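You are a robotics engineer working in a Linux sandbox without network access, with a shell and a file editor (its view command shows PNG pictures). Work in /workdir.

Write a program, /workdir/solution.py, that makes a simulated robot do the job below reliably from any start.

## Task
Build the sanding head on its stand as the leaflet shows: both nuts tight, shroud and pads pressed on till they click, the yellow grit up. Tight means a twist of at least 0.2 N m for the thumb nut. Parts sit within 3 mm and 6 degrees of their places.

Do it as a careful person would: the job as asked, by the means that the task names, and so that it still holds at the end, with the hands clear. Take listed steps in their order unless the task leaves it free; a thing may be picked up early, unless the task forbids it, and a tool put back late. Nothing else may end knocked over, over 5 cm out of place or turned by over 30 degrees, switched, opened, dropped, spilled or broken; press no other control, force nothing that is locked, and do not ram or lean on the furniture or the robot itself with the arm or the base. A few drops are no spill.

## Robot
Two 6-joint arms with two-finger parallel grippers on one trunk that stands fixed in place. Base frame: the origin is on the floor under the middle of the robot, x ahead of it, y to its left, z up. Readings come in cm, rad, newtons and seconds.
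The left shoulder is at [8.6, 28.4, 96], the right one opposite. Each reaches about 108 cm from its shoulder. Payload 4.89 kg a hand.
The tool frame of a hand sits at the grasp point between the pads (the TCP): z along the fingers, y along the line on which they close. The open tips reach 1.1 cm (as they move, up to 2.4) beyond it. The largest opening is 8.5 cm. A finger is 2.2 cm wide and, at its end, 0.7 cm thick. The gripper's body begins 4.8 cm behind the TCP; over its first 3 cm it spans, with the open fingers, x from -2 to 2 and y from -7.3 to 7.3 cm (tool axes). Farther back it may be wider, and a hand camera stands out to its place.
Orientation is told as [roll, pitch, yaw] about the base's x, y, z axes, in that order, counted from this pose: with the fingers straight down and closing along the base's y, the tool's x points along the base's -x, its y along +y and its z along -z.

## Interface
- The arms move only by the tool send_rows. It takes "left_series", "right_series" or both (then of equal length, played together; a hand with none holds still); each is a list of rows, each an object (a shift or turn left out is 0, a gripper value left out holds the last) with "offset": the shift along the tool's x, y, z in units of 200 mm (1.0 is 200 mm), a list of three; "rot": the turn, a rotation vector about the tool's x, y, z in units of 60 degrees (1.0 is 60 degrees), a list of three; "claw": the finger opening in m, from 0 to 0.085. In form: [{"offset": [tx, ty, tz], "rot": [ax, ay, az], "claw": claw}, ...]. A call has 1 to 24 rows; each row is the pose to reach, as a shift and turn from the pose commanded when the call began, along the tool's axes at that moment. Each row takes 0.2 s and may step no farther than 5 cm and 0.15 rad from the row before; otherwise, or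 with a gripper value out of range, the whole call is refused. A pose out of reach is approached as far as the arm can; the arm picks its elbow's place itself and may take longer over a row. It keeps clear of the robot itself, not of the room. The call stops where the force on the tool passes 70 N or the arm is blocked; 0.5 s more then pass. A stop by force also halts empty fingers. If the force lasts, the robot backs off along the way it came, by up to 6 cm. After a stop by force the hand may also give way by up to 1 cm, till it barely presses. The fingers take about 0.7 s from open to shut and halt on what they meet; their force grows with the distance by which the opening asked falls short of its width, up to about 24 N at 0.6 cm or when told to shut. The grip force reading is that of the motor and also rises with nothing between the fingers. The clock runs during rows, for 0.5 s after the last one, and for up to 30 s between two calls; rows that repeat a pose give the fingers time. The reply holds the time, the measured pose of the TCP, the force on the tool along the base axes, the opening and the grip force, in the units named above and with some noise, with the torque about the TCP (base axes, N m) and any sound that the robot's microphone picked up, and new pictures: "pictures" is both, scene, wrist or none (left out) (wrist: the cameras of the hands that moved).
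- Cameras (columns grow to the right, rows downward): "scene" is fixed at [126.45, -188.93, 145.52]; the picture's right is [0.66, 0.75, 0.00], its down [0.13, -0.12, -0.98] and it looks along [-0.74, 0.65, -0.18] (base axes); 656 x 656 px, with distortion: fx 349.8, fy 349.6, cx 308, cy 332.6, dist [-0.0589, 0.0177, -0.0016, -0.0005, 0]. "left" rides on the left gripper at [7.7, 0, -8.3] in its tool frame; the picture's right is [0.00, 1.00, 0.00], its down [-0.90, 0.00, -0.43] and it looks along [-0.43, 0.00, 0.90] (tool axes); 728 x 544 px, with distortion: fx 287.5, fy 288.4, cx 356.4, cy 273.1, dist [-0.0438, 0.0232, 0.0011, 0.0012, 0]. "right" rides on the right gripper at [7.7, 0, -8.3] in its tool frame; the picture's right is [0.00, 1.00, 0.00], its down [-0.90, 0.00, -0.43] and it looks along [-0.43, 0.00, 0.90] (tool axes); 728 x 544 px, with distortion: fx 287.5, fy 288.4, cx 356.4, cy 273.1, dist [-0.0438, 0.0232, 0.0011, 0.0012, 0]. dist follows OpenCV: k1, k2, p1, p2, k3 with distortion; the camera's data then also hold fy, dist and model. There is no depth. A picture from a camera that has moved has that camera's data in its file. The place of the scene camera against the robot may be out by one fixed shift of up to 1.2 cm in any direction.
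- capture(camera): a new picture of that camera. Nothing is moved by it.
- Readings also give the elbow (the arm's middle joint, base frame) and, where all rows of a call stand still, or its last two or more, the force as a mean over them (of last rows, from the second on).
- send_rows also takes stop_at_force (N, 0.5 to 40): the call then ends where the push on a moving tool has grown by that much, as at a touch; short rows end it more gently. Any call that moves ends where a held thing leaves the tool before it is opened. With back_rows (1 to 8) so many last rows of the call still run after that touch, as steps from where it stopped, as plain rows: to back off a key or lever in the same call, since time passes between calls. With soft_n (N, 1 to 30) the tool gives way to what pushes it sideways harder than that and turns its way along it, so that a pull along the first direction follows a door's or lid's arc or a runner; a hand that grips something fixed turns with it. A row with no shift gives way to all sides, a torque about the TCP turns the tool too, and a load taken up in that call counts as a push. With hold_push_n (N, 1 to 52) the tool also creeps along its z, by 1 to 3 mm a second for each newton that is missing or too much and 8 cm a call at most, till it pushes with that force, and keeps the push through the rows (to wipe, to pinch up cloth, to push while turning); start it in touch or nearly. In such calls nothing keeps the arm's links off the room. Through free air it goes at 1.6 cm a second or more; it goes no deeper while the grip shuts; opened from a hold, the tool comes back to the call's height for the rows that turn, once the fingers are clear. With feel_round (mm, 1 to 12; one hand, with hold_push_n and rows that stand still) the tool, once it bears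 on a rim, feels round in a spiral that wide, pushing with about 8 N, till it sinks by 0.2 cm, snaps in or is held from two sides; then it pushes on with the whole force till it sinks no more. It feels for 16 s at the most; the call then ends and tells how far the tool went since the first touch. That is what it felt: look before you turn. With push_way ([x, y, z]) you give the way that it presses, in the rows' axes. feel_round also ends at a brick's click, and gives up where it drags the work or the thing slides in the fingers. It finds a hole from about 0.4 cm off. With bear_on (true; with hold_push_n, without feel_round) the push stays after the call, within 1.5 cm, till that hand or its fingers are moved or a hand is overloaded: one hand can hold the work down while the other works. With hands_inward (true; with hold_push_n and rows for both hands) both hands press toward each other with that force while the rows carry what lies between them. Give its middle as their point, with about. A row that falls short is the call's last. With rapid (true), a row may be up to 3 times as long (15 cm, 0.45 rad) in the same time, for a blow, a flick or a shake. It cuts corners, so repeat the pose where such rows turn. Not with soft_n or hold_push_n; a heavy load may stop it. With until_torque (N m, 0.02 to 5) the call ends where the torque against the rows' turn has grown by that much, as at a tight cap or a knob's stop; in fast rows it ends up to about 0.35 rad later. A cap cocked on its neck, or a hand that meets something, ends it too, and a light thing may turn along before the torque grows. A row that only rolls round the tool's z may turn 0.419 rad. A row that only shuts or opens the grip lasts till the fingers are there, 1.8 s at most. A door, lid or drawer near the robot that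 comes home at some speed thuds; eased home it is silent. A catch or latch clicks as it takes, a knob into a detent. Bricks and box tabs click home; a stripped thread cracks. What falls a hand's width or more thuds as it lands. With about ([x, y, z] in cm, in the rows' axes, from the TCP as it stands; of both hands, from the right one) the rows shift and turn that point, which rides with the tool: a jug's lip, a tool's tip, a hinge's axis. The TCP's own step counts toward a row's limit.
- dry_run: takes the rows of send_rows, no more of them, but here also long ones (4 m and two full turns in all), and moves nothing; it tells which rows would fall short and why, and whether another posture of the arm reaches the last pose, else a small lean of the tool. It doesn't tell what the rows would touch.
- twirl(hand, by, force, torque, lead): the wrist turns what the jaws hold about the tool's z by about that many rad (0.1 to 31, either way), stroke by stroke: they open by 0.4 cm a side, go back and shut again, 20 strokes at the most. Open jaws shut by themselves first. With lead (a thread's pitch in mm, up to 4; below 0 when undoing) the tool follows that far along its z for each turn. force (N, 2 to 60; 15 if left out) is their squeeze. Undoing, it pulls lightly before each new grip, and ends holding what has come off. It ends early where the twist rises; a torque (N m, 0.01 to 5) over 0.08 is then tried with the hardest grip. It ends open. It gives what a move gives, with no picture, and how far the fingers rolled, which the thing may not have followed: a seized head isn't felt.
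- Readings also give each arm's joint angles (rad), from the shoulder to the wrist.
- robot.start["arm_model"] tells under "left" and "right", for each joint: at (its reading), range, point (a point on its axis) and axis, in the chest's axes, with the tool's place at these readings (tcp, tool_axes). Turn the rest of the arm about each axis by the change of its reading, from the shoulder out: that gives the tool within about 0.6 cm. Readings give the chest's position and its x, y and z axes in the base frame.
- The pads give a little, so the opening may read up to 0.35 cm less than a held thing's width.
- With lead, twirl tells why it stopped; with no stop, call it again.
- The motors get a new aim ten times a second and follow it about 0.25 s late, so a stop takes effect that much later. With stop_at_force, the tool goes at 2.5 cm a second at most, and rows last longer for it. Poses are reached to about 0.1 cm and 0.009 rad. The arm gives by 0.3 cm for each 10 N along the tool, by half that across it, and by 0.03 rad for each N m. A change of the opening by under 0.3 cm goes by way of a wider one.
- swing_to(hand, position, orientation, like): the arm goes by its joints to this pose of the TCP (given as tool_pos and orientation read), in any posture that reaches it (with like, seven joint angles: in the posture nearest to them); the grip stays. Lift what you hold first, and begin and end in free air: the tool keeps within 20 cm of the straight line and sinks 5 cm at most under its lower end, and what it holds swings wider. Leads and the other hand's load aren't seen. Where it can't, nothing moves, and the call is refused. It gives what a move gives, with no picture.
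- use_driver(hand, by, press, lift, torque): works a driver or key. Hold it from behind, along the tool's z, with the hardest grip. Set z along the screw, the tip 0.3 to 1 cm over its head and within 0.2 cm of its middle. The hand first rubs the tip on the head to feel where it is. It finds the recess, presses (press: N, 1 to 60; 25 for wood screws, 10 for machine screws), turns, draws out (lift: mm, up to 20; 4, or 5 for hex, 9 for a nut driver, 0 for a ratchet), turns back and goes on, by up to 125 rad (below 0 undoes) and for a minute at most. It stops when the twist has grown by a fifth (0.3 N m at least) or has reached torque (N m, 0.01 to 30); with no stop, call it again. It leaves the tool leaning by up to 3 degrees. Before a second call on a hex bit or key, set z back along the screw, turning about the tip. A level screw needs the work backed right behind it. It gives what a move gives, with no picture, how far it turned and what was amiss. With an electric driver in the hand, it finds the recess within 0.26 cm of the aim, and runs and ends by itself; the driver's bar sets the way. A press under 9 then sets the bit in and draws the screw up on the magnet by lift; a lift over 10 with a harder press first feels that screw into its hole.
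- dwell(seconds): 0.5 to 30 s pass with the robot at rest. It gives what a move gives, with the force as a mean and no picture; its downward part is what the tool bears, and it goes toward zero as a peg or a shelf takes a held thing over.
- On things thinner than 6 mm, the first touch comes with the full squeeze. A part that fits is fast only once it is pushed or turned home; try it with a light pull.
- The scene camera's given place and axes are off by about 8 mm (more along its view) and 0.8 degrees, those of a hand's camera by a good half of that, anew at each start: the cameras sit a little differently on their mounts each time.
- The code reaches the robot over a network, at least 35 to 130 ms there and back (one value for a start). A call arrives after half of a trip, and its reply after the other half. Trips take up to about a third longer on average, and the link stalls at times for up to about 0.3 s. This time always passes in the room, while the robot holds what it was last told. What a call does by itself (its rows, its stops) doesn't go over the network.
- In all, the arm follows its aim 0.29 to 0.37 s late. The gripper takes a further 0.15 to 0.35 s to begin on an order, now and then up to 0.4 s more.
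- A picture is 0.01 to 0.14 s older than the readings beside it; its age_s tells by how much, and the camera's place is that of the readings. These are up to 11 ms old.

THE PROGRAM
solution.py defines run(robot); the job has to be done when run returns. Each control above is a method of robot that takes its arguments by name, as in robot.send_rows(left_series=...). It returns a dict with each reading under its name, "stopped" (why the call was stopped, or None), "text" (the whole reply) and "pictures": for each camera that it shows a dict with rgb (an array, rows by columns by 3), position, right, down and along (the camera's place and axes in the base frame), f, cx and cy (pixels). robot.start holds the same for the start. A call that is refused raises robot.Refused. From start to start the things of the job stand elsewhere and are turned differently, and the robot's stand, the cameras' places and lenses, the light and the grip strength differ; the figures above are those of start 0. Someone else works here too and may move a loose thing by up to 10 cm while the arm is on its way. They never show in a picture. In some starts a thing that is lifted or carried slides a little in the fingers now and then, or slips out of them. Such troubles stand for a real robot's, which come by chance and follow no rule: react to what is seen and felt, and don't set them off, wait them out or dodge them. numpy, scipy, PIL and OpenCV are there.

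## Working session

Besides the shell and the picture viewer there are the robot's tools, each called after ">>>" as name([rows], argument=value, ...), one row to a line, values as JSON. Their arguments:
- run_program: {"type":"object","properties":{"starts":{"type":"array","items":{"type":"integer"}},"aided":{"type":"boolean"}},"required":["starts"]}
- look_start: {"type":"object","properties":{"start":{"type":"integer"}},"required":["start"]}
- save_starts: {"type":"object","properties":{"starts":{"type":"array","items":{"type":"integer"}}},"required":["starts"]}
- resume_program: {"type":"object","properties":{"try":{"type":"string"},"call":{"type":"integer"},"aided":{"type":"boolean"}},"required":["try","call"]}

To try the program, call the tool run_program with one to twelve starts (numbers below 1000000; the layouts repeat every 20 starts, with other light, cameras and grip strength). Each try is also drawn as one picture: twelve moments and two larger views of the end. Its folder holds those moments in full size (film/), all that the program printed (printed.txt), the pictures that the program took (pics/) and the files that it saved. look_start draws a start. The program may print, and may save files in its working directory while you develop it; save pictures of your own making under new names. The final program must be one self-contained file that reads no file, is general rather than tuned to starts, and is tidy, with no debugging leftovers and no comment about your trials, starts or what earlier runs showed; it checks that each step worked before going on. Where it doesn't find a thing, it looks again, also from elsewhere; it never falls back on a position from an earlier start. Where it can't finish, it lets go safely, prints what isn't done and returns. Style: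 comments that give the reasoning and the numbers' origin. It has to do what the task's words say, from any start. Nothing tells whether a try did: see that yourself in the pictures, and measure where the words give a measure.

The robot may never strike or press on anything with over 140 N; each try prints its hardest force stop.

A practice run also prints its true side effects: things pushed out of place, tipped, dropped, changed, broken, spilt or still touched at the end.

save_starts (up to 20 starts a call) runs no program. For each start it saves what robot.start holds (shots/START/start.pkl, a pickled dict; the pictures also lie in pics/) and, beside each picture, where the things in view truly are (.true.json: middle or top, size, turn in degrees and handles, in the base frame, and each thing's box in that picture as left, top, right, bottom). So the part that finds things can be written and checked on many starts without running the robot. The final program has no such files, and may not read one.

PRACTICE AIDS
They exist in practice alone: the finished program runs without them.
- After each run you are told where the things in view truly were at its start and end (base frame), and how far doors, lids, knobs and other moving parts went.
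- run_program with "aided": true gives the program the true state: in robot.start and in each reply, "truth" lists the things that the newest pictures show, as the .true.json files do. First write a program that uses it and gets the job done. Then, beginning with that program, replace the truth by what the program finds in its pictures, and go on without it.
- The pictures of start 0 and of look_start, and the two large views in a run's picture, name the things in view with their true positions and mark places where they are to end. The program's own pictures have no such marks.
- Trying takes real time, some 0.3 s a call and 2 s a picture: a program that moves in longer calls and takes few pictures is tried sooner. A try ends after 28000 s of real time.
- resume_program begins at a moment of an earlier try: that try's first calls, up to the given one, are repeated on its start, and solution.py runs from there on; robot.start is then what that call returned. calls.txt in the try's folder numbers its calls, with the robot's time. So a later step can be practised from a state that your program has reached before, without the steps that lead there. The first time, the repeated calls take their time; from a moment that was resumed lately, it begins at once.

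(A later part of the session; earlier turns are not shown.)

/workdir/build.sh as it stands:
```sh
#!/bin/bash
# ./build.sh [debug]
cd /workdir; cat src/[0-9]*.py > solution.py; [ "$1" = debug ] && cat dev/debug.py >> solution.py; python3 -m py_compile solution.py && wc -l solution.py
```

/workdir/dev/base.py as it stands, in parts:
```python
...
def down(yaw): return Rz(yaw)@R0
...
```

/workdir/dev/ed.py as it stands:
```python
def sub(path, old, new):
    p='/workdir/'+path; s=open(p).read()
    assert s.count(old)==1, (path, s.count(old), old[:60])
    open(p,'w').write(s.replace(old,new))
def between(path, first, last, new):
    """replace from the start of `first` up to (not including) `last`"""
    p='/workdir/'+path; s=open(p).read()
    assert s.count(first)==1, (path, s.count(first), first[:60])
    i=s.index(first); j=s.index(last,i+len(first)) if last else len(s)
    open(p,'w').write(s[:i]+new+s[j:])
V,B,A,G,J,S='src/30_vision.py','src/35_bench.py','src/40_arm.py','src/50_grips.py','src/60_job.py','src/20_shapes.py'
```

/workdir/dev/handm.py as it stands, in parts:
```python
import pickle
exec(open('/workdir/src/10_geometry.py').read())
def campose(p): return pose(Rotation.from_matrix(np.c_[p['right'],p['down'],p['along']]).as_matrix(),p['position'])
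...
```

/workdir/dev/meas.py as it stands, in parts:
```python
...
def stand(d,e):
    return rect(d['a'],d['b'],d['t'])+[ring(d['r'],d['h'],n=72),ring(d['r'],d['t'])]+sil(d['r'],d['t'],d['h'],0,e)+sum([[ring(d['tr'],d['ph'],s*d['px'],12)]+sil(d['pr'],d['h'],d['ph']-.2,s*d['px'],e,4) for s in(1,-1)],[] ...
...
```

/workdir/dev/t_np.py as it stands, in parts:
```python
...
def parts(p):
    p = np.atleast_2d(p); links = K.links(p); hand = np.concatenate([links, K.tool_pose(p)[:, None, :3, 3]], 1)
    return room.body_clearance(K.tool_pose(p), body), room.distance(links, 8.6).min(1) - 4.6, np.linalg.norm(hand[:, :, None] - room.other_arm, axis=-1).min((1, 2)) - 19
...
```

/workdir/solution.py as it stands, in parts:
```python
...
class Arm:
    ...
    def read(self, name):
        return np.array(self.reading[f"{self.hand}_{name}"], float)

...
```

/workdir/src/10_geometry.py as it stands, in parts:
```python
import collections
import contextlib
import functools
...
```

```bash
cd /workdir && cat src/30_vision.py
```

```text
# ----------------------------------------------------------------------------------------------
# Pictures: colours, edges, and fitting shapes to them
# ----------------------------------------------------------------------------------------------

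TINTS = ("wood", "metal", "dark", "slate", "navy", "yellow", "brass", "orange", "red", "glare", "unknown")
UNKNOWN = TINTS.index("unknown")
# How well each tint in a picture suits a surface of some colour; shade and glare shift them.
SUITS = {"metal": {"metal": 1, "glare": 1, "dark": 0.7, "slate": 0.5, "unknown": 0.4}, "dark": {"dark": 1, "metal": 0.3},
         "brass": {"brass": 1, "glare": 0.9, "yellow": 0.6}, "yellow": {"yellow": 1, "glare": 0.5},
         "orange": {"orange": 1, "red": 0.4}, "red": {"red": 1, "dark": 0.6}, "slate": {"slate": 1},
         "navy": {"navy": 1, "dark": 0.5}, "paper": {**dict.fromkeys(TINTS[1:], 0.4), "metal": 1, "glare": 1}}


def suitability(*colours):
    return np.array([max(SUITS[colour].get(tint, 0) for colour in colours) for tint in TINTS], np.float32)


def camera_pose(picture):
    axes = np.c_[picture["right"], picture["down"], picture["along"]]
    return pose(Rotation.from_matrix(axes).as_matrix(), picture["position"])


class Camera:
    """A hand's camera: its mount as given, and what is learnt about its true seat and its colour cast."""

    def __init__(self, picture, tool):
        self.mount = inverse(tool) @ camera_pose(picture)
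        self.correction = np.zeros(6)
        self.wood_hues = []


class View:
    """A picture with the state of the hand that took it."""

    def __init__(self, camera, picture, opening):
        self.camera, self.picture, self.hand = camera, picture, hand_at(opening)
        self.given = camera_pose(picture)
        self.tool = self.given @ inverse(camera.mount)
        self.smooth = cv2.GaussianBlur(picture["rgb"].astype(np.float32), (0, 0), 0.7)
        self.size = np.array(self.smooth.shape[1::-1])
        self.tints = self._classify()
        self.covered = self.mask([Thing(self.hand, self.tool)], 15)  # the camera's mount may be off by 0.7 cm

    @property
    def at(self):
        return nudged(self.given, self.camera.correction)

    def ridges(self):
        """The strength of edges, for normals in eight directions, less that of edges across them."""
        right, down = (cv2.Sobel(self.smooth, cv2.CV_32F, *order, scale=1 / 8) for order in ((1, 0), (0, 1)))
        slopes = np.array([np.linalg.norm(np.cos(a) * right + np.sin(a) * down, axis=2) for a in np.arange(8) * np.pi / 8])
        strength = np.sqrt(np.clip(slopes - np.roll(slopes, 4, axis=0), 0, 25) / 25)
        return np.array([255 * cv2.GaussianBlur(layer, (0, 0), 0.8) for layer in strength], np.uint8)

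    def _classify(self):
        """Each pixel's tint, from its log colour ratios against those of the bench's wood.

        That takes out the light and the camera's cast. Against wood, grey lies at (-0.1, 0.26),
        slate at (-0.18, 0.37), navy at (-0.1, 0.6), grit at (0.07, -0.27), brass at (0.15, -0.75),
        the buffers' orange at (0.4, -0.65) and the pad's red at (0.6, 0).
        """
        light = np.log(self.smooth + 8)
        hue = light[..., ::2] - light[..., 1:2]
        # The wood is the warmest hue that fills a good part of the picture; floor and paper are cooler.
        sample = hue[::3, ::3].reshape(-1, 2)
        counts, reds, blues = np.histogram2d(*sample.T, bins=(50, 80), range=((-0.1, 0.4), (-0.8, 0)))
        counts = ndimage.uniform_filter(ndimage.gaussian_filter(counts, 1), 7) * 49 / len(sample)
        peaks = np.argwhere((counts == ndimage.maximum_filter(counts, 11)) & (counts >= min(0.06, counts.max())))
        peak = peaks[peaks[:, 1].argmin()]
        self.camera.wood_hues.append((reds[peak[0]] + 0.005, blues[peak[1]] + 0.005))
        red, blue = np.moveaxis(hue - np.median(self.camera.wood_hues, axis=0), -1, 0)
        wood = (np.abs(red) < 0.04) & (np.abs(blue) < 0.08)
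        bright = light[..., 1] - np.median(light[..., 1][wood] if wood.any() else light[..., 1])
        warmth, strength = np.degrees(np.arctan2(red, -blue)), np.hypot(red, blue)
        # A highlight is cut off in red and green alike, at a level that the camera's gain may have lowered.
        glare = (self.smooth[..., :2].min(2) > 246) | (bright > 0.38) & (red < -0.05) & (blue > -0.15)
        rules = {"glare": glare, "red": (red > 0.2) & (warmth > 55),
                 "orange": (strength > 0.25) & (warmth > 19) & (warmth <= 55),
                 "brass": blue < -0.4, "yellow": blue < -0.15, "navy": blue > 0.46,
                 "slate": (blue > 0.3) & (red < -0.14), "dark": (bright < -0.55) & (blue > 0.08) | (bright < -1.2),
                 "metal": blue > 0.09}
        tints = np.select(list(rules.values()), [TINTS.index(name) for name in rules], 0).astype(np.uint8)
        # Beyond the bench's outline, bare metal can't be told from the grey floor.
        bench = np.zeros_like(tints)
        top = cv2.findNonZero(cv2.morphologyEx((wood & (bright > -0.6)).astype(np.uint8), cv2.MORPH_OPEN, np.ones((9, 9))))
        if top is not None:
            cv2.fillConvexPoly(bench, cv2.convexHull(top), 1)
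        tints[(bench == 0) & (tints == TINTS.index("metal"))] = UNKNOWN
        return tints

    def mask(self, things, border):
        """The pixels that these things cover, and `border` more all round."""
        mask = np.zeros(self.tints.shape, np.uint8)
        for thing in things:
            for solid in thing.shape.hull:
                pixels, local = self.project(carry(thing.at, solid.surface(2 * thing.shape.pitch)))
                pixels = pixels[(local[:, 2] > 2) & (np.abs(pixels) < 2000).all(1)]
                if len(pixels) > 2:
                    cv2.fillConvexPoly(mask, cv2.convexHull(pixels.astype(np.int32)), 1)
        return cv2.dilate(mask, np.ones((2 * border + 1, 2 * border + 1), np.uint8)) > 0

    def project(self, points):
        """Pixels of these points, and the points in the camera's frame."""
        local = carry(inverse(self.at), points)
        depth = np.maximum(local[:, 2], 0.1)
        x, y = local[:, 0] / depth, local[:, 1] / depth
        k1, k2, p1, p2, k3 = self.picture["dist"]
        r2 = np.minimum(x * x + y * y, 3.0)  # the lens's formula doesn't hold far outside the picture
        gain = 1 + r2 * (k1 + r2 * (k2 + r2 * k3))
        column = self.picture["f"] * (x * gain + 2 * p1 * x * y + p2 * (r2 + 2 * x * x)) + self.picture["cx"]
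        row = self.picture["fy"] * (y * gain + p1 * (r2 + 2 * y * y) + 2 * p2 * x * y) + self.picture["cy"]
        return np.c_[column, row], local

    def rays(self, pixels):
        picture = self.picture
        matrix = np.array([[picture["f"], 0, picture["cx"]], [0, picture["fy"], picture["cy"]], [0, 0, 1]])
        flat = cv2.undistortPoints(pixels[:, None].astype(float), matrix, np.array(picture["dist"]))[:, 0]
        return np.c_[flat, np.ones(len(flat))] @ self.at[:3, :3].T

    def lookup(self, image, pixels):
        column, row = np.moveaxis(np.clip(np.rint(pixels), 0, self.size - 1).astype(int), -1, 0)
        return image[row, column]

    def frames(self, pixels, local):
        return (local[:, 2] > 3) & (pixels > 2).all(1) & (pixels < self.size - 3).all(1)

    def shows(self, points, others=()):
        """Which points are in the picture and hidden neither by the hand nor by the other things."""
        pixels, local = self.project(points)
        seen = self.frames(pixels, local)
        eye = self.at[:3, 3]
        for thing in [Thing(self.hand, self.tool), *others]:
            if thing.shape is self.hand:
                test, grow = seen & self.lookup(self.covered, pixels), 0.1
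            else:
                ways, offset = points - eye, thing.middle - eye
                aside = np.linalg.norm(np.cross(ways, offset), axis=1) / np.linalg.norm(ways, axis=1)
                test, grow = seen & (aside < thing.shape.reach), -0.04
            if test.any():
                back = inverse(thing.at)
                seen[test] = ~thing.shape.hides(carry(back, points[test]), carry(back, eye), grow)
        return seen


class Edges:
    """The edges of a thing that one view shows, each sample with the nearest fitting edge in the picture."""

    def __init__(self, view, thing, others):
        self.view, self.shape = view, thing.shape
        samples = thing.shape.outline(carry(inverse(thing.at), view.at[:3, 3]))
        self.samples = samples[view.shows(carry(thing.at, samples[:, :3]), others)]
        self.suits = suitability(*thing.shape.colours)

    def match(self, at, radius):
        """Search `radius` pixels to either side of each sample."""
        view, points = self.view, self.samples[:, :3]
        pixels = view.project(carry(at, points))[0]
        along = (view.project(carry(at, points + 0.01 * self.samples[:, 3:6]))[0] - pixels) / 0.01
        stretch = np.linalg.norm(along, axis=1) + 1e-9
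        along /= stretch[:, None]
        self.normals = np.c_[-along[:, 1], along[:, 0]]
        self.lengths = np.minimum(stretch * self.samples[:, 6], 8) * self.samples[:, 7]
        steps = np.arange(-radius - 1, radius + 1.01, 0.5)
        probes = pixels[:, None] + steps[:, None] * self.normals[:, None]
        profile = sum(cv2.remap(view.smooth, (probes + k * along[:, None]).astype(np.float32), None, cv2.INTER_CUBIC,
                                borderMode=cv2.BORDER_REPLICATE) for k in (-1, 0, 1)) / 3
        slope = np.linalg.norm(profile[:, 2:] - profile[:, :-2], axis=2)
        before, peak, after = slope[:, :-2], slope[:, 1:-1], slope[:, 2:]
        # An edge of the thing has the thing's colour on one side at least. Beyond a slope of 20 grey
        # levels a pixel, a stronger edge is no likelier the right one; under 3 it is grain.
        sides = [self.suits[view.lookup(view.tints, probes[:, 2:-2] + k * self.normals[:, None])] for k in (-2, 2)]
        merit = ((peak >= before) & (peak > after) & (peak > 3)) * np.minimum(peak, 20) * (0.15 + np.maximum(*sides))
        best = np.arange(len(points)), (merit * np.exp(-(steps[2:-2] / radius) ** 2)).argmax(1)
        self.offsets = steps[2:-2][best[1]] + 0.25 * (before[best] - after[best]) / np.minimum(
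            before[best] - 2 * peak[best] + after[best], -1e-6)
        self.trust = np.minimum(merit[best] / 12, 1)
        self.offsets[self.trust == 0] = 0
        self.targets = pixels + self.offsets[:, None] * self.normals

    def errors(self, at):
        """Errors in pixels, and their slopes by a shift of each point, in the camera's axes."""
        pixels, local = self.view.project(carry(at, self.samples[:, :3]))
        slopes = np.c_[self.normals, -(self.normals * local[:, :2]).sum(1) / local[:, 2]]
        return ((pixels - self.targets) * self.normals).sum(1), slopes * self.view.picture["f"] / local[:, 2:], local


# How far a fit may move a thing from where it began: standard deviations of shift and turn.
FREE = (3, 3, 3, 0.5, 0.5, 0.5)
SLIDING = (3, 3, 1e-3, 1e-4, 1e-4, 0.5)
COARSE, FINE = (12, 9, 7, 5, 4, 3, 2, 2), (5, 3, 2, 2)


def adjust(things, views, slack, radii, others=(), axes=np.eye(3), cameras=(), bodies=None):
    """Fit the things' poses, and the mounts of `cameras`, to the edges in the views.

    `slack` holds in `axes` and about each thing's middle. If fewer rigid `bodies` are given than
    there are things, the last body takes all the rest along. Returns the fitted things.
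    """
    fitted = [Thing(thing.shape, thing.at) for thing in things]
    leaders = np.minimum(np.arange(len(things)), (bodies or len(things)) - 1)
    spread = np.r_[np.broadcast_to(slack, (len(things), 6)).ravel(),
                   np.tile((0.6, 0.6, 0.6, 0.01, 0.01, 0.01), len(cameras))]
    state = np.r_[np.zeros(6 * len(things)), np.ravel([camera.correction for camera in cameras])]
    for index, radius in enumerate(radii):
        if index % 3 == 0:
            edges = [(i, Edges(view, thing, [*others, *fitted[:i], *fitted[i + 1:]]))
                     for i, thing in enumerate(fitted) for view in views]
            edges = [(i, edge) for i, edge in edges if len(edge.samples) > 3]
        for i, edge in edges:
            edge.match(fitted[i].at, radius)
        for _ in range(2):
            normal, pull = np.diag(spread ** -2.0), -state / spread ** 2
            for i, edge in edges:
                errors, slopes, local = edge.errors(fitted[i].at)
                push = slopes @ edge.view.at[:3, :3].T @ axes
                arm = (carry(fitted[i].at, edge.samples[:, :3]) - fitted[leaders[i]].middle) @ axes
                jacobian = np.zeros((len(errors), len(state)))
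                jacobian[:, 6 * leaders[i]:6 * leaders[i] + 6] = np.c_[push, np.cross(arm, push)]
                if edge.view.camera in cameras:
                    first = 6 * (len(things) + cameras.index(edge.view.camera))
                    jacobian[:, first:first + 6] = -np.c_[slopes, np.cross(local, slopes)]
                # Each 8 pixels of edge count as one measurement, good to a quarter of the search radius.
                weights = edge.trust * edge.lengths / 8 / ((radius / 4) ** 2 + errors ** 2)
                normal += jacobian.T @ (jacobian * weights[:, None])
                pull -= jacobian.T @ (weights * errors)
            step = np.linalg.solve(normal, pull)
            state += step
            motions = [about(thing.middle, turn(axes @ by[3:]), axes @ by[:3]) for thing, by in zip(fitted, step.reshape(-1, 6))]
            for thing, leader in zip(fitted, leaders):
                thing.at = motions[leader] @ thing.at
            for i, camera in enumerate(cameras, len(things)):
                camera.correction = state[6 * i:6 * i + 6].copy()
    return fitted


def scan(thing, views, spread, others=(), axes=np.eye(3), tries=1500):
    """Search all round a rough pose for the one that lays the thing's edges best on those in the views.

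    The edge fit alone would hang on the nearest edge. Poses are drawn within `spread`, and then
    ever more closely about the best of them.
    """
    random, seen = np.random.default_rng(0), []
    for view in views:
        edges = Edges(view, thing, others)
        if len(edges.samples) > 3:
            edges.match(thing.at, 2)
            picks = random.choice(len(edges.lengths), 90, p=edges.lengths / edges.lengths.sum())
            layers = np.rint(np.arctan2(*edges.normals[picks].T[::-1]) * 8 / np.pi).astype(int) % 8
            suits = 0.15 + cv2.dilate(edges.suits[view.tints], np.ones((5, 5)))
            seen.append((view, carry(thing.at, edges.samples[picks, :3]) - thing.middle, layers, suits))
    best = np.zeros((1, 6))
    for part in (1, 0.45, 0.2, 0.08):
        steps = np.vstack([best, best[random.integers(len(best), size=tries)]
                           + part * random.uniform(-1, 1, (tries, 6)) * spread])
        turns = Rotation.from_rotvec(steps[:, 3:] @ axes.T).as_matrix()
        scores = np.zeros(len(steps))
        for view, arms, layers, suits in seen:
            points = arms @ turns.transpose(0, 2, 1) + (thing.middle + steps[:, :3] @ axes.T)[:, None]
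            pixels = np.clip(np.rint(view.project(points.reshape(-1, 3))[0]), 0, view.size - 1).astype(int)
            columns, rows = pixels.T.reshape(2, len(steps), -1)
            scores += (view.ridges[layers, rows, columns] * suits[rows, columns]).sum(1)
        best = steps[np.argsort(-scores, kind="stable")[:20]]
    return Thing(thing.shape, thing.turned(turn(axes @ best[0, 3:]), axes @ best[0, :3]))


def colour_agreement(view, thing, others):
    """The share of the thing's pixels that have its colours, less a part of the share around it that do."""
    corners = view.project(carry(thing.at, thing.shape.skin))[0]
    border = 4 + 0.04 * np.ptp(corners, axis=0).max()
    low, high = np.maximum(corners.min(0) - border, 0), np.minimum(corners.max(0) + border, view.size - 1)
    pixels = np.stack(np.meshgrid(*np.linspace(low, high, 36).T), -1).reshape(-1, 2)
    back, rays = inverse(thing.at), view.rays(pixels)
    depth, solid = thing.shape.cast(carry(back, view.at[:3, 3]), rays @ back[:3, :3].T)
    inside = solid >= 0
    if not inside.any():
        return 0.0
    around = ndimage.binary_dilation(inside.reshape(36, 36), iterations=3).ravel() & ~inside
    depth[~inside] = depth[inside].max() + 3
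    seen = view.shows(view.at[:3, 3] + rays * depth[:, None], others)
    tints = view.lookup(view.tints, pixels)
    table = np.array([suitability(colour) for colour in thing.shape.colours])
    inside, around = inside & seen & (tints != UNKNOWN), around & seen & (tints != UNKNOWN)
    spill = table.max(0)[tints[around]].sum() / (around.sum() + 1)
    return table[solid[inside], tints[inside]].sum() / (inside.sum() + 1) - 0.4 * spill


def edge_support(view, thing, others):
    """How many pixels of the thing's edges the view should show, and how many it does show."""
    edges = Edges(view, thing, others)
    if len(edges.samples) <= 3:
        return 0.0, 0.0
    edges.match(thing.at, 2)
    return edges.lengths.sum(), np.sqrt(edges.trust) * np.exp(-(edges.offsets / 1.5) ** 2) @ edges.lengths


def agreement(thing, views, others=()):
    """How well the views bear out that the thing is there: 0 to 1, from its edges and its colours."""
    total, score = 0.0, 0.0
    for view in views:
        due, found = edge_support(view, thing, others)
        if due:
            total, score = total + due, score + found * max(colour_agreement(view, thing, others), 0)
    return score / (total + 20)  # a few pixels of edge prove little


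def best_views(thing, views, others=(), count=4):
    """The views that show most of the thing, and from differing sides."""
    points = carry(thing.at, thing.shape.core)
    sights = np.array([view.at[:3, 3] - thing.middle for view in views])
    worth = np.array([view.shows(points, others).mean() ** 2 for view in views]) / np.linalg.norm(sights, axis=1)
    chosen = []
    while len(chosen) < count and worth.max() > 0:
        best = worth.argmax()
        chosen.append(views[best])
        worth *= [min(0.3 + angle_between(sight, sights[best]), 1) for sight in sights]
        worth[best] = 0
    return chosen


class Grid:
    """A block of space as voxels, each with the pixel at which each view would show it."""

    def __init__(self, views, frame, low, high, pitch):
        self.views, self.frame, self.low, self.pitch = views, frame, np.array(low, float), pitch
        self.counts = np.ceil((np.array(high) - self.low) / pitch).astype(int) + 1
        self.cells = np.indices(self.counts, np.int16).reshape(3, -1).T
        self.pixels = np.zeros((len(views), len(self.cells)), np.int32)
        for first in range(0, len(self.cells), 20000):  # in pieces, to spare memory
            piece = slice(first, first + 20000)
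            points = carry(frame, self.low + pitch * self.cells[piece])
            for view, row in zip(views, self.pixels):
                pixels, local = view.project(points)
                row[piece] = np.where(view.frames(pixels, local), np.rint(pixels) @ (1, view.size[0]), 0)

    def poll(self, colours, others):
        """For each voxel, how many views show one of the colours there, and how many have a say.

        Pixels that the hand covers have none, nor have those that a known thing accounts for.
        """
        votes, seen = np.zeros((2, len(self.cells)), np.float32)
        for view, pixels in zip(self.views, self.pixels):
            free = ~view.covered.ravel()
            for thing in others:
                taken = np.flatnonzero(view.mask([thing], 3))
                free[taken[suitability(*thing.shape.colours)[view.tints.flat[taken]] > 0]] = False
            free[0] = False  # stands for all that is outside the picture
            votes += (suitability(*colours)[view.tints].ravel() * free)[pixels]
            seen += free[pixels]
        return votes, seen

    def propose(self, shape, turns, levels, others=()):
        """Poses at which the shape's volume has its colours in the views, and its surroundings don't.

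        It is tried in each of `turns`, standing on each of the heights `levels`. The result has a
        list of guesses for each likely place, the likeliest first.
        """
        votes, seen = self.poll(shape.marks, others)
        columns = (votes > 0.55 * (seen + 0.15)).reshape(self.counts).any(2)
        columns = ndimage.maximum_filter(columns, 2 * int(min(shape.reach, 3) / self.pitch) + 1).ravel()
        strides = np.array([self.counts[1] * self.counts[2], self.counts[2], 1])

        def share(cells, offsets):
            spots = np.clip(cells[:, None] + offsets, 0, self.counts - 1) @ strides
            return votes[spots].sum(1) / (seen[spots].sum(1) + 0.15 * len(offsets))

        found = []
        for rotation in turns:
            inner, outer = (np.rint((points - shape.middle) @ rotation.T / self.pitch).astype(int)
                            for points in (shape.core, shape.halo(rotation)))
            rise = -((shape.skin - shape.middle) @ rotation.T)[:, 2].min()
            for level in levels:
                layer = min(int(round((level + rise - self.low[2]) / self.pitch)), self.counts[2] - 1)
                cells = self.cells[layer::self.counts[2]][columns]
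                cells = cells[share(cells, inner[::8]) > 0.35]
                scores = share(cells, inner) - share(cells, outer)
                found += [(scores[i], rotation, self.low + self.pitch * cells[i])
                          for i in np.argsort(-scores)[:100] if scores[i] > 0.15]
        places = []
        for score, rotation, middle in sorted(found, key=lambda item: -item[0]):
            near = [place for place in places if np.linalg.norm(place[0][2] - middle) < 1.5 + 0.6 * shape.reach]
            if not near:
                places.append([(score, rotation, middle)])
                continue
            # At each place, the best two headings for each way up are worth a fit.
            rivals = [turned for _, turned, _ in near[0] if abs(turned[2, 2] - rotation[2, 2]) < 0.1]
            if len(rivals) < 2 and all(np.trace(turned.T @ rotation) < 2.8 for turned in rivals):
                near[0].append((score, rotation, middle))
        return [[Thing(shape, self.frame @ pose(rotation, middle - rotation @ shape.middle), score)
                 for score, rotation, middle in place] for place in places]


def rest_turns(shape):
    """The ways in which a part may lie: upright, on its side or upside down, at headings 15 degrees apart."""
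    headings = [turn(UP * angle) for angle in np.arange(24) * np.pi / 12]
    on_end = headings[:1 if shape.round else 12]
    turns = on_end + [heading @ turn([np.pi / 2, 0, 0]) for heading in headings[:12 if shape.either_way else 24]]
    if shape.round:  # short enough to lean steeply on the board's edge
        turns += [heading @ turn([np.pi / 4, 0, 0]) for heading in headings[::2]]
    return turns if shape.either_way else turns + [heading @ turn([np.pi, 0, 0]) for heading in on_end]


def best_of(things):
    return max(things, key=lambda thing: thing.quality, default=None)


def rated(thing, views, others):
    shown = max((view.shows(carry(thing.at, thing.shape.core), others).mean() for view in views), default=0)
    thing.quality = agreement(thing, views, others) * min(1.4 * shown, 1)
    return thing


def settle(guess, views, others, slack=FREE, axes=np.eye(3)):
    """Fit one thing from a guess, and rate the result."""
    # The search begins as wide as a guess may be off, but not so wide that it meets the far side's edge.
    thing, = adjust([guess], views, slack, np.geomspace(np.clip(1.5 * guess.shape.reach, 3, 10), 2, 7), others, axes)
    return rated(thing, views, others)


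def recognise(guess, views, others, spread=(1, 1, 0.8, 0.3, 0.3, 0.27), slack=FREE, axes=np.eye(3)):
    """Fit one thing from a rough guess: directly, and by way of a scan."""
    views = best_views(guess, views, others, 3)
    direct = settle(guess, views, others, slack, axes)
    scanned, = adjust([scan(guess, views, spread, others, axes)], views, slack, FINE, others, axes)
    # Where the two are as good, the direct fit has the better claim: it has stayed nearer to the guess.
    return scanned if rated(scanned, views, others).quality > 1.04 * direct.quality else direct
```

```bash
cd /workdir && cat src/35_bench.py
```

```text
# ----------------------------------------------------------------------------------------------
# What is known about the bench
# ----------------------------------------------------------------------------------------------

# Listed by how sure their colours are, so that the sure ones can hide or rule out the others.
KIT = (ABRASIVE, SHROUD, BUFFER, BUFFER, NUT, NUT, MOTOR, PLATE, BACKING, FAN)
# Right fits mostly agree to 0.5 or more with their pictures, wrong ones to 0.3 at the most.
SURE, LIKELY = 0.5, 0.33


def find_stand(views):
    """The stand anywhere within reach, on a bench of any usual height, or None."""
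    grid = Grid(views, np.eye(4), (20, -60, 60), (110, 60, 96), 1.0)
    places = grid.propose(STAND, rest_turns(STAND)[:12], np.arange(62, 90, 2))
    stand = best_of(settle(guess, views, [], (5, 5, 5, 1e-4, 1e-4, 0.5)) for place in places[:4] for guess in place)
    if stand is None or stand.quality < 0.2:  # the cameras aren't calibrated yet
        return None
    if stand.at[:2, 1] @ stand.at[:2, 3] < 0:  # let its y point away from the robot
        stand.at = stand.at @ spin(np.pi)
    return stand


class Bench:
    """The stand on its board, the leaflet behind it, the loose parts and those already fitted."""

    def __init__(self, stand):
        self.stand, self.board = stand, Thing(BOARD, stand.at)
        self.height = stand.at[2, 3] - BOARD_THICKNESS
        self.leaflet, self.loose, self.fitted = None, [], []

    @property
    def head(self):
        return [self.stand, *self.fitted]

    def things(self, but=None):
        return [thing for thing in (*self.head, self.leaflet, *self.loose) if thing and thing is not but]

    def locate_leaflet(self, views):
        grid = Grid(views, self.board.at, (-48, 5, -2), (48, 45, 6), 0.7)
        turns = [turn(UP * angle) @ LEAFLET_LEAN[:3, :3] for angle in np.radians(np.arange(-24, 25, 4))]
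        foot = self.height + LEAFLET_LEAN[2, 3]
        places = grid.propose(LEAFLET_FOOT, turns, [foot - self.board.at[2, 3]])
        # Its foot tells little about where along its length it stands, so several places are tried.
        guesses = [guess.at @ shift(x, 0, 0) for place in places[:2] for guess in place for x in (-4, 0, 4)]
        fits = [recognise(Thing(LEAFLET, moved(at, UP * (foot - at[2, 3]))), views, [], (3, 3, 0, 0, 0, 0.08), SLIDING)
                for at in guesses]
        return best_of(fit for fit in fits if fit.quality > LIKELY)

    def possible(self, thing, others):
        """Whether the thing neither sinks into anything nor floats; the abrasive pad lies 0.8 cm up on risers."""
        points = carry(thing.at, np.vstack([thing.shape.skin, thing.shape.middle]))
        gap = min(points[:, 2].min() - self.height, *(other.distance(points).min() for other in (self.board, *others)))
        apart = all(np.linalg.norm(other.middle - thing.middle) > 1 for other in others if other.shape is thing.shape)
        return apart and -0.5 < gap < (1.3 if thing.shape is ABRASIVE else 0.6)

    def flattened(self, thing, views, others):
        """The thing lying flat on the bench, the board or the risers, if that explains the views as well."""
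        if thing.shape.either_way and thing.at[2, 2] < 0:
            thing.at = thing.at @ pose(turn([np.pi, 0, 0]), UP * thing.shape.height)
        axis = thing.at[:3, 2] * np.sign(thing.at[2, 2])
        if axis[2] < 0.93:
            return thing
        flat = Thing(thing.shape, thing.turned(turn_onto(axis, UP)))
        bottom = carry(flat.at, flat.shape.skin)[:, 2].min()
        levels = self.height + BOARD_THICKNESS + np.array([-BOARD_THICKNESS, 0, 0.8][:3 if flat.shape is ABRASIVE else 2])
        for level in levels[np.argsort(np.abs(levels - bottom))[:2]]:
            guess = Thing(flat.shape, moved(flat.at, UP * (level - bottom)))
            if abs(level - bottom) < 1 and self.possible(guess, others):
                fit = recognise(guess, views, others, (0.5, 0.5, 0, 0, 0, 0.27), SLIDING)
                if fit.quality > 0.9 * thing.quality and self.possible(fit, others):
                    return fit
        return thing

    def reconsidered(self, thing, views, others):
        """A round part has much the same outline every way up, so standing on either end gets a try too."""
        fits = [thing]
        for way in (UP, -UP)[:thing.shape.round * (1 if thing.shape.either_way else 2)]:
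            if angle_between(thing.at[:3, 2], way) > 0.5:
                guess = Thing(thing.shape, thing.turned(turn_onto(thing.at[:3, 2], way)))
                fits.append(self.flattened(recognise(guess, views, others), views, others))
        return best_of(fit for fit in fits if fit is thing or self.possible(fit, others))

    def search(self, shape, grid, views, levels):
        """The best fit for one more part of this shape, or None."""
        others, fits, guesses = self.things(), [], []
        places = [place for place in grid.propose(shape, rest_turns(shape), levels, others)
                  if all(other.distance(place[0].middle[None])[0] > -0.3 for other in others)]
        for place in places[:16]:
            shown = best_views(place[0], views, others, 2)
            for guess in place:
                guess.quality *= sum(colour_agreement(view, guess, others) for view in shown)
            guesses += place
        for guess in sorted(guesses, key=lambda guess: -guess.quality)[:12]:
            # A sure fit ends the search, but the other ways up at its place still get their turn.
            if not fits or best_of(fits).quality < SURE or best_of(fits).distance(guess.middle[None])[0] < 0.5:
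                fit = recognise(guess, views, others)
                if fit.quality > 0.25:
                    fits.append(self.flattened(fit, views, others))
                fits = [fit for fit in fits if fit.quality > LIKELY and self.possible(fit, others)]
        return self.reconsidered(best_of(fits), views, others) if fits else None

    def missing(self):
        shapes = list(KIT)
        for thing in self.fitted + self.loose:
            shapes.remove(thing.shape)
        return shapes

    def strike_off(self, parts, views, least):
        """Drop the parts with whose places no view that shows them agrees to `least`. Returns those."""
        gone = []
        for part in parts:
            others = self.things(but=part)
            shown = [view for view in views if view.shows(carry(part.at, part.shape.core), others).mean() > 0.8]
            if shown and max(agreement(part, [view], others) for view in shown) < least:
                gone.append(part)
        self.loose = [part for part in self.loose if part not in gone]
        return gone

    def take_stock(self, views):
        """Strike off the parts that the views don't bear out, and search them for all that are missing."""
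        self.strike_off(self.loose, views, 0.2)
        # A part that has fallen may also lie somewhere on the head.
        top = max(thing.at[2, 3] + thing.shape.height for thing in self.head) - self.board.at[2, 3]
        for low, high, levels in (((-52, -26, -2), (50, 30, 13), (-BOARD_THICKNESS, 0, 1)),
                                  ((-14, -11, 0), (14, 11, top + 11), np.arange(1.2, top + 0.5))):
            grid = Grid(views, self.board.at, low, high, 0.5) if self.missing() else None
            for shape in self.missing():
                part = self.search(shape, grid, views, levels)
                if part:
                    self.loose.append(part)

    def confirm(self, part, views):
        """Refit a loose part in close views. Tells whether the last of them still shows it there."""
        others = self.things(but=part)
        if len(views) == 1:  # one view tells height and lean poorly
            fit = recognise(part, views, others, (0.8, 0.8, 0, 0, 0, 0.27), SLIDING)
        else:
            fit = recognise(part, views, others, (0.8, 0.8, 0.4, 0.15, 0.15, 0.27), (1, 1, 0.4, 0.15, 0.15, 0.3))
            fit = self.reconsidered(self.flattened(fit, views, others), views, others)
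        there = min(fit.quality, agreement(fit, views[-1:], others) + 0.05) > LIKELY
        if there:
            part.at, part.quality = fit.at, fit.quality
        return there

    def measure_head(self, views, held=(), motion=np.eye(4)):
        """Refit the stand and the parts on it, which have play. Tells whether the views show them there."""
        others = [self.leaflet, *self.loose, *held]
        # By the time that the fan hides the motor's top, the nuts have made one body of all but the stand.
        clamped = any(part.shape is FAN for part in self.fitted)
        fits = adjust([Thing(thing.shape, motion @ thing.at) for thing in self.head], views,
                      (0.1, 0.1, 1e-3, 1e-4, 1e-4, 0.02), FINE, others, bodies=2 if clamped else None)
        # The parts shade and hide each other, so only their edges count. By chance, a third are found at most.
        due, found = np.sum([edge_support(view, fit, others + [other for other in fits if other is not fit])
                             for view in views for fit in fits], axis=0)
        if found < 0.42 * due + 20:
            return False
        for thing, fit in zip(self.head, fits):
            thing.at = fit.at
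        return True

    def review_head(self, views):
        """Strike off the first fitted part that the views don't bear out, and all fitted after it.

        Seated parts show 0.7 or more of their edges, a plate that has been knocked askew up to half.
        """
        for index, part in enumerate(self.fitted):
            due, found = np.sum([edge_support(view, part, self.things(but=part)) for view in views], axis=0)
            if found < 0.6 * due - 10:
                del self.fitted[index:]
                break

    def find_head(self, views, held=()):
        """Search for the stand within 12 cm of where it was, and take it that its parts have gone along."""
        grid = Grid(views, self.stand.at, (-22, -22, -1), (22, 22, 6), 0.6)
        for place in grid.propose(STAND, rest_turns(STAND)[:12], [0])[:3]:
            for guess in place:
                guess.at[2, 3] = self.stand.at[2, 3]
                at = recognise(guess, views, held, (1.5, 1.5, 0, 0, 0, 0.2), SLIDING).at
                at = at if at[:2, 0] @ self.stand.at[:2, 0] > 0 else at @ spin(np.pi)
                if self.measure_head(views, held, at @ inverse(self.stand.at)):
                    return True
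        return False
```

```bash
cd /workdir && ls pics | head -80; ls runs | tail -8; ls runs/021_start137 | head -20; ls runs/021_start137/film
```

```text
all_left.png
all_right.png
col.png
fit_abr0.png
fit_abr1.png
fit_abr2.png
fit_back0.png
fit_back1.png
fit_back2.png
fit_buf0.png
fit_buf1.png
fit_buf2.png
fit_fan0.png
fit_fan1.png
fit_fan2.png
fit_motor0.png
fit_motor1.png
fit_motor2.png
fit_nut0.png
fit_nut1.png
fit_nut2.png
fit_plate0.png
fit_plate1.png
fit_plate2.png
fit_shroud0.png
fit_shroud1.png
fit_shroud2.png
fit_stand0.png
fit_stand1.png
fit_stand2.png
g.png
g0.png
g10.png
leafA.png
leafB.png
m1.png
m2.png
m3.png
020_start131
021_start132
021_start133
021_start134
021_start135
021_start136
021_start137
021_start138
calls.txt
film
film.png
log.txt
pics
printed.txt
solution.py
v001.pkl
v002.pkl
v003.pkl
v004.pkl
v005.pkl
v006.pkl
v007.pkl
v008.pkl
v009.pkl
v010.pkl
v011.pkl
v012.pkl
v013.pkl
00_0s.png
01_39s.png
02_91s.png
03_134s.png
04_176s.png
05_251s.png
06_314s.png
07_437s.png
08_543s.png
09_752s.png
10_878s.png
11_991s.png
```

View /workdir/pics/leafA.png

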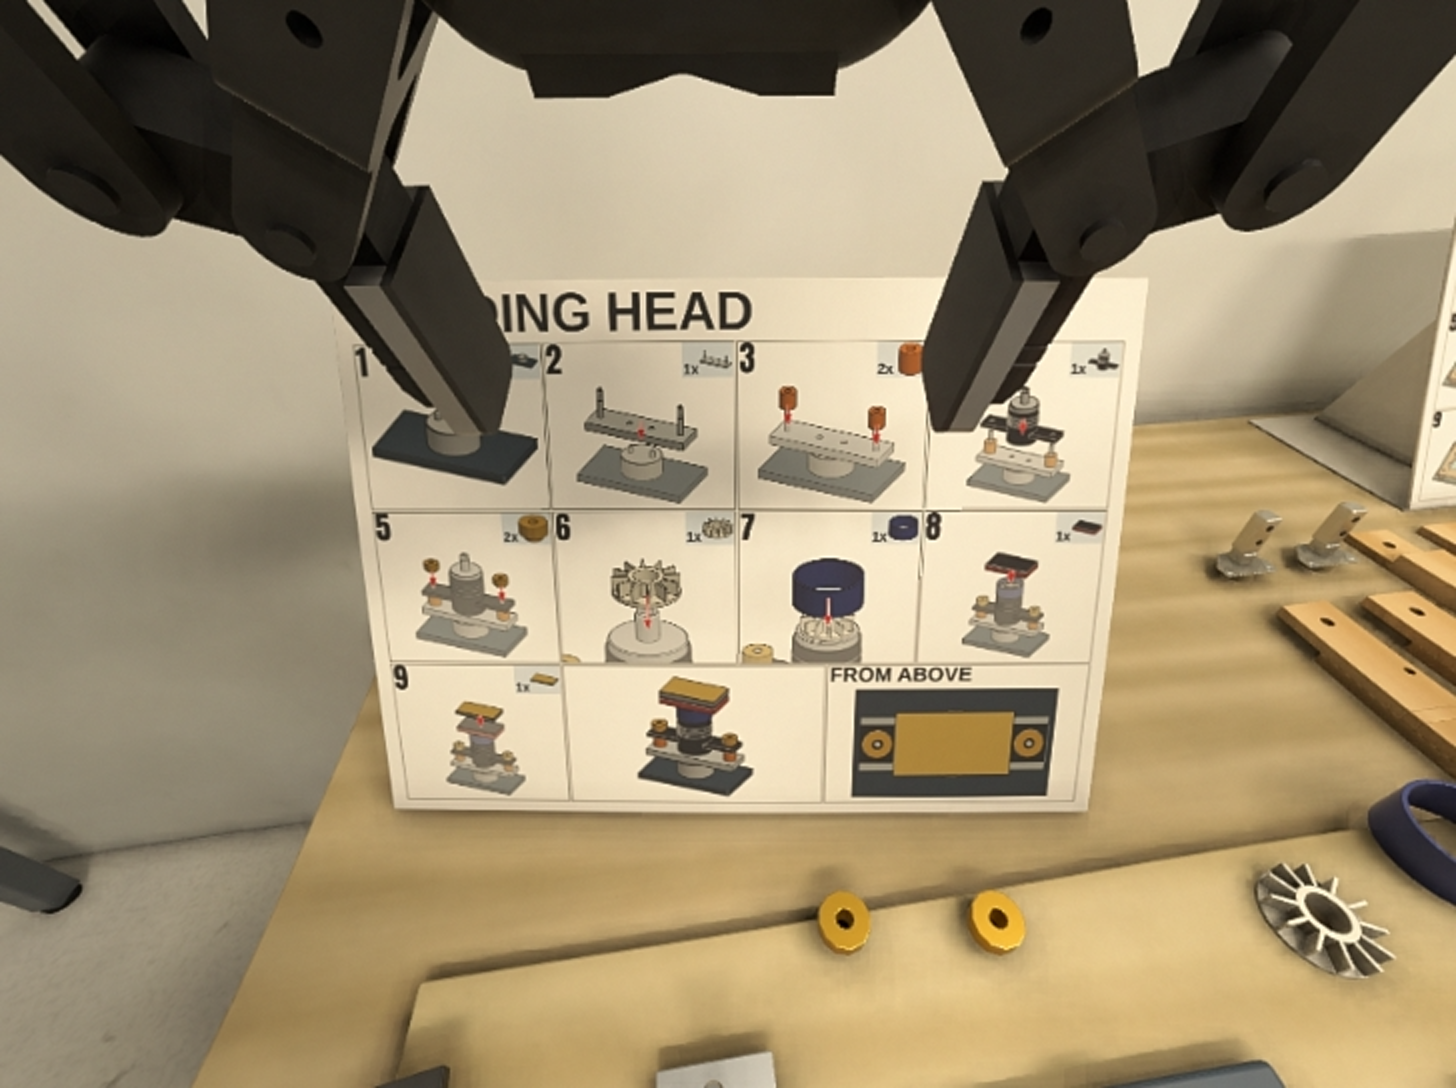

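View /workdir/runs/021_start137/film.png

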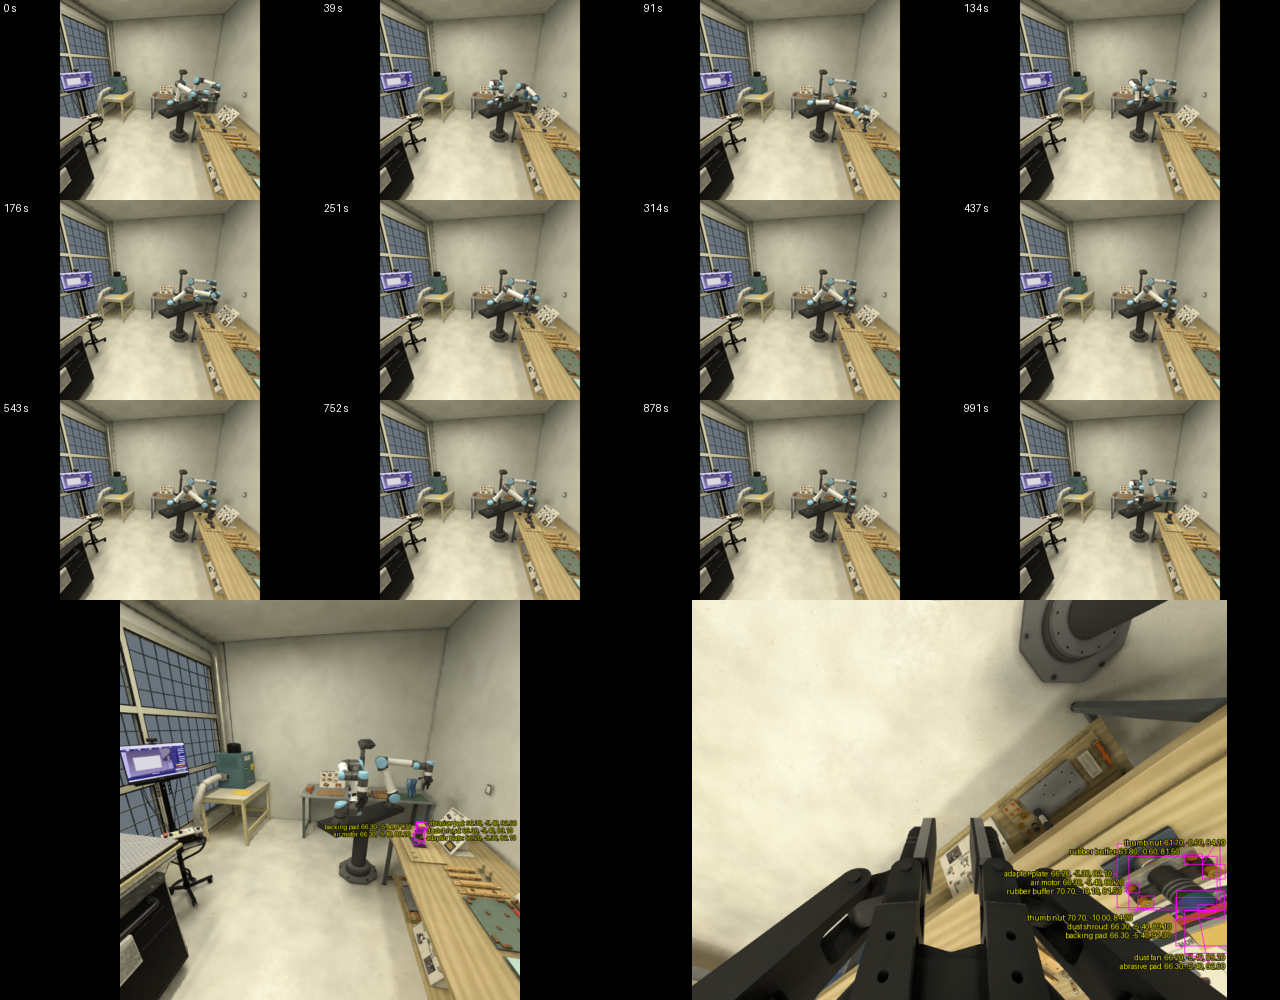

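```bash
cd /workdir && python3 - <<'E'
exec(open('dev/ed.py').read())
sub('src/10_geometry.py', 'import collections\n', '''"""Build the sanding head on its stand, in the order of the leaflet.

The hands' cameras find the stand and the parts. Their colours tell roughly where they are, and a
fit of their known shapes to the edges in several pictures tells it to about a millimetre. Since the
cameras sit a little differently each time, they are first calibrated on the stand.

Each part is looked at closely, gripped, measured in the fingers together with its seat, and lowered
with a light stop by force. Then it is seen to sit there; a nut is turned till the wrist feels it
tight, and the shroud and the pads are pressed till they click. A part that has been moved or has
slipped is searched for anew, and righted if it lies on its side or upside down.
"""

import collections
''')
E
./build.sh; awk 'length>120 {print FILENAME": "FNR": "length}' src/*.py | wc -l; awk 'length>124 {print FILENAME": "FNR": "length": "$0}' src/*.py; python3 -m pyflakes solution.py 2>&1 | head; grep -n -i -E "trial|debug|start [0-9]|run [0-9]|truth|open\(" solution.py
```

```text
2184 solution.py
28
src/20_shapes.py: 27: 125:         return [line_samples(solid.axes @ a, solid.axes @ b, pitch, (solid.axes * np.where(a == solid.low, -1, 1)).T[a == b])
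src/30_vision.py: 231: 129:             motions = [about(thing.middle, turn(axes @ by[3:]), axes @ by[:3]) for thing, by in zip(fitted, step.reshape(-1, 6))]
src/50_grips.py: 85: 127:     costs = np.select([leans < HANDLING[held.shape].topple, np.abs(leans - np.pi / 2) < 0.12], [2.5 * leans, 5], 8 + leans / 2)
src/50_grips.py: 212: 131:                 headroom = Room(things=room.things).distance(end + UP * np.arange(2.5, 10)[:, None], 8) / np.arange(2.5, 10) ** 0.3
src/50_grips.py: 220: 127:                 tool = pose(rotation, np.r_[part.middle[:2] - lowest[:, :2].mean(0), skin[:, 2].min() + height - lowest[0, 2]])
src/60_job.py: 31: 126: STAND_VIEWS = ((24, 25, (22, 0, 0)), (24, 25, (0, 25, 0)), (20, 90, (0, 0, 0)), (24, 155, (0, -25, 0)), (24, 155, (22, 0, 0)))
src/60_job.py: 69: 126:                    self.planner.vantage(candidate, target, distance, candidate.commanded if near is None else near, eyes)[:4]]
src/60_job.py: 446: 128:         fit = recognise(part, views, others, (0.2, 0.2, 0.7, 0, 0, 0.27 * (part.shape is FAN)), (0.2, 0.2, 1, 1e-4, 1e-4, 0.05))
src/60_job.py: 467: 125:             return np.array([pose(self.bench.stand.at[:3, :3] @ turn(UP * yaw) @ FINGERS_DOWN, part.at[:3, 3] + UP * tool_at)
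src/60_job.py: 472: 138:                 self.planner.appraise(arm, tools(), HANDLING[part.shape].width, part, standoff(part.shape), twists))), key=lambda o: o[0])
python3.13: No module named pyflakes
```

```bash
cd /workdir && awk 'length>120 {print FILENAME":"FNR":"length":"$0}' src/*.py; cp solution.py /tmp/before.py
```

```text
src/20_shapes.py:27:125:        return [line_samples(solid.axes @ a, solid.axes @ b, pitch, (solid.axes * np.where(a == solid.low, -1, 1)).T[a == b])
src/20_shapes.py:136:122:                        ("metal", [Cylinder(3.18, 1.15, 3.95)] + both(0.39, 3.95, 5.0, 1.8))], bevel=0.3, marks=["slate"])
src/20_shapes.py:179:121:    unseen = [Cylinder(3.9, -20, -10), Box((3, -1.5, -12.5), (9.7, 1.5, -8.45)), Box((-5.6, -1.5, -12), (-3, 1.5, -8.2))]
src/30_vision.py:10:121:SUITS = {"metal": {"metal": 1, "glare": 1, "dark": 0.7, "slate": 0.5, "unknown": 0.4}, "dark": {"dark": 1, "metal": 0.3},
src/30_vision.py:54:123:        slopes = np.array([np.linalg.norm(np.cos(a) * right + np.sin(a) * down, axis=2) for a in np.arange(8) * np.pi / 8])
src/30_vision.py:88:123:        top = cv2.findNonZero(cv2.morphologyEx((wood & (bright > -0.6)).astype(np.uint8), cv2.MORPH_OPEN, np.ones((9, 9))))
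src/30_vision.py:231:129:            motions = [about(thing.middle, turn(axes @ by[3:]), axes @ by[:3]) for thing, by in zip(fitted, step.reshape(-1, 6))]
src/35_bench.py:67:122:        levels = self.height + BOARD_THICKNESS + np.array([-BOARD_THICKNESS, 0, 0.8][:3 if flat.shape is ABRASIVE else 2])
src/50_grips.py:43:121:            yield (frame @ spin(way) @ pose(turn([side * np.pi / 2, 0, 0]), (max(width / 2 - 1.2, 0), 0, thickness / 2)),
src/50_grips.py:71:123:                          [(0, pitch, 0) for pitch in range(-70, 71, 10)] + [(roll, 0, 0) for roll in (-45, -25, 25, 45)]])
src/50_grips.py:85:127:    costs = np.select([leans < HANDLING[held.shape].topple, np.abs(leans - np.pi / 2) < 0.12], [2.5 * leans, 5], 8 + leans / 2)
src/50_grips.py:183:123:        free = np.minimum(others.distance(spots + UP, 14), min(part.shape.reach, 6) + 6) - 0.04 * np.hypot(*spots[:, :2].T)
src/50_grips.py:191:124:            for (cost, leaning, height), yaw, i in itertools.product(releases(held)[:6], np.arange(12) * np.pi / 6, chosen):
src/50_grips.py:212:131:                headroom = Room(things=room.things).distance(end + UP * np.arange(2.5, 10)[:, None], 8) / np.arange(2.5, 10) ** 0.3
src/50_grips.py:220:127:                tool = pose(rotation, np.r_[part.middle[:2] - lowest[:, :2].mean(0), skin[:, 2].min() + height - lowest[0, 2]])
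src/50_grips.py:230:121:                row[live] += sum(self.appraise(arm, by @ starts[live], 0, part, shut=True) for by in (push, push @ push))
src/60_job.py:31:126:STAND_VIEWS = ((24, 25, (22, 0, 0)), (24, 25, (0, 25, 0)), (20, 90, (0, 0, 0)), (24, 155, (0, -25, 0)), (24, 155, (22, 0, 0)))
src/60_job.py:69:126:                   self.planner.vantage(candidate, target, distance, candidate.commanded if near is None else near, eyes)[:4]]
src/60_job.py:102:122:            for views, target, distance, yaw, tilt in plan + [(close, (0, 0, 3), *view) for view in STAND_VIEWS[::-side]]:
src/60_job.py:245:121:        if tip_reach(held.width) - carry(held.at, UP * HANDLING[held.shape].thickness)[2] < 0.4 * slide_room(held.shape):
src/60_job.py:255:121:        goal = arm.kinematics.tool_pose(arm.raised(arm.kinematics.posture(path[free.argmax() if free.any() else -1]), 0))
src/60_job.py:419:122:        stages = ((step.entry + 0.9, 0.35), (step.entry + 0.25, 0.2), (step.entry - 0.55, 0.07), (step.rest - 0.05, 0.12))
src/60_job.py:429:122:            if height() < min(ledge - 0.1, step.entry - 0.1):  # it has gone further than before, so this is near the mark
src/60_job.py:446:128:        fit = recognise(part, views, others, (0.2, 0.2, 0.7, 0, 0, 0.27 * (part.shape is FAN)), (0.2, 0.2, 1, 1e-4, 1e-4, 0.05))
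src/60_job.py:467:125:            return np.array([pose(self.bench.stand.at[:3, :3] @ turn(UP * yaw) @ FINGERS_DOWN, part.at[:3, 3] + UP * tool_at)
src/60_job.py:471:123:            cost, arm, i = min(((cost + 0.8 * (arm is not self.arm), arm, i) for arm in self.arms for i, cost in enumerate(
src/60_job.py:472:138:                self.planner.appraise(arm, tools(), HANDLING[part.shape].width, part, standoff(part.shape), twists))), key=lambda o: o[0])
src/60_job.py:503:123:                if max(torques) > TIGHT + 4 * TORQUE_NOISE or sum(torque > TIGHT + TORQUE_NOISE for torque in torques) > 2:
```

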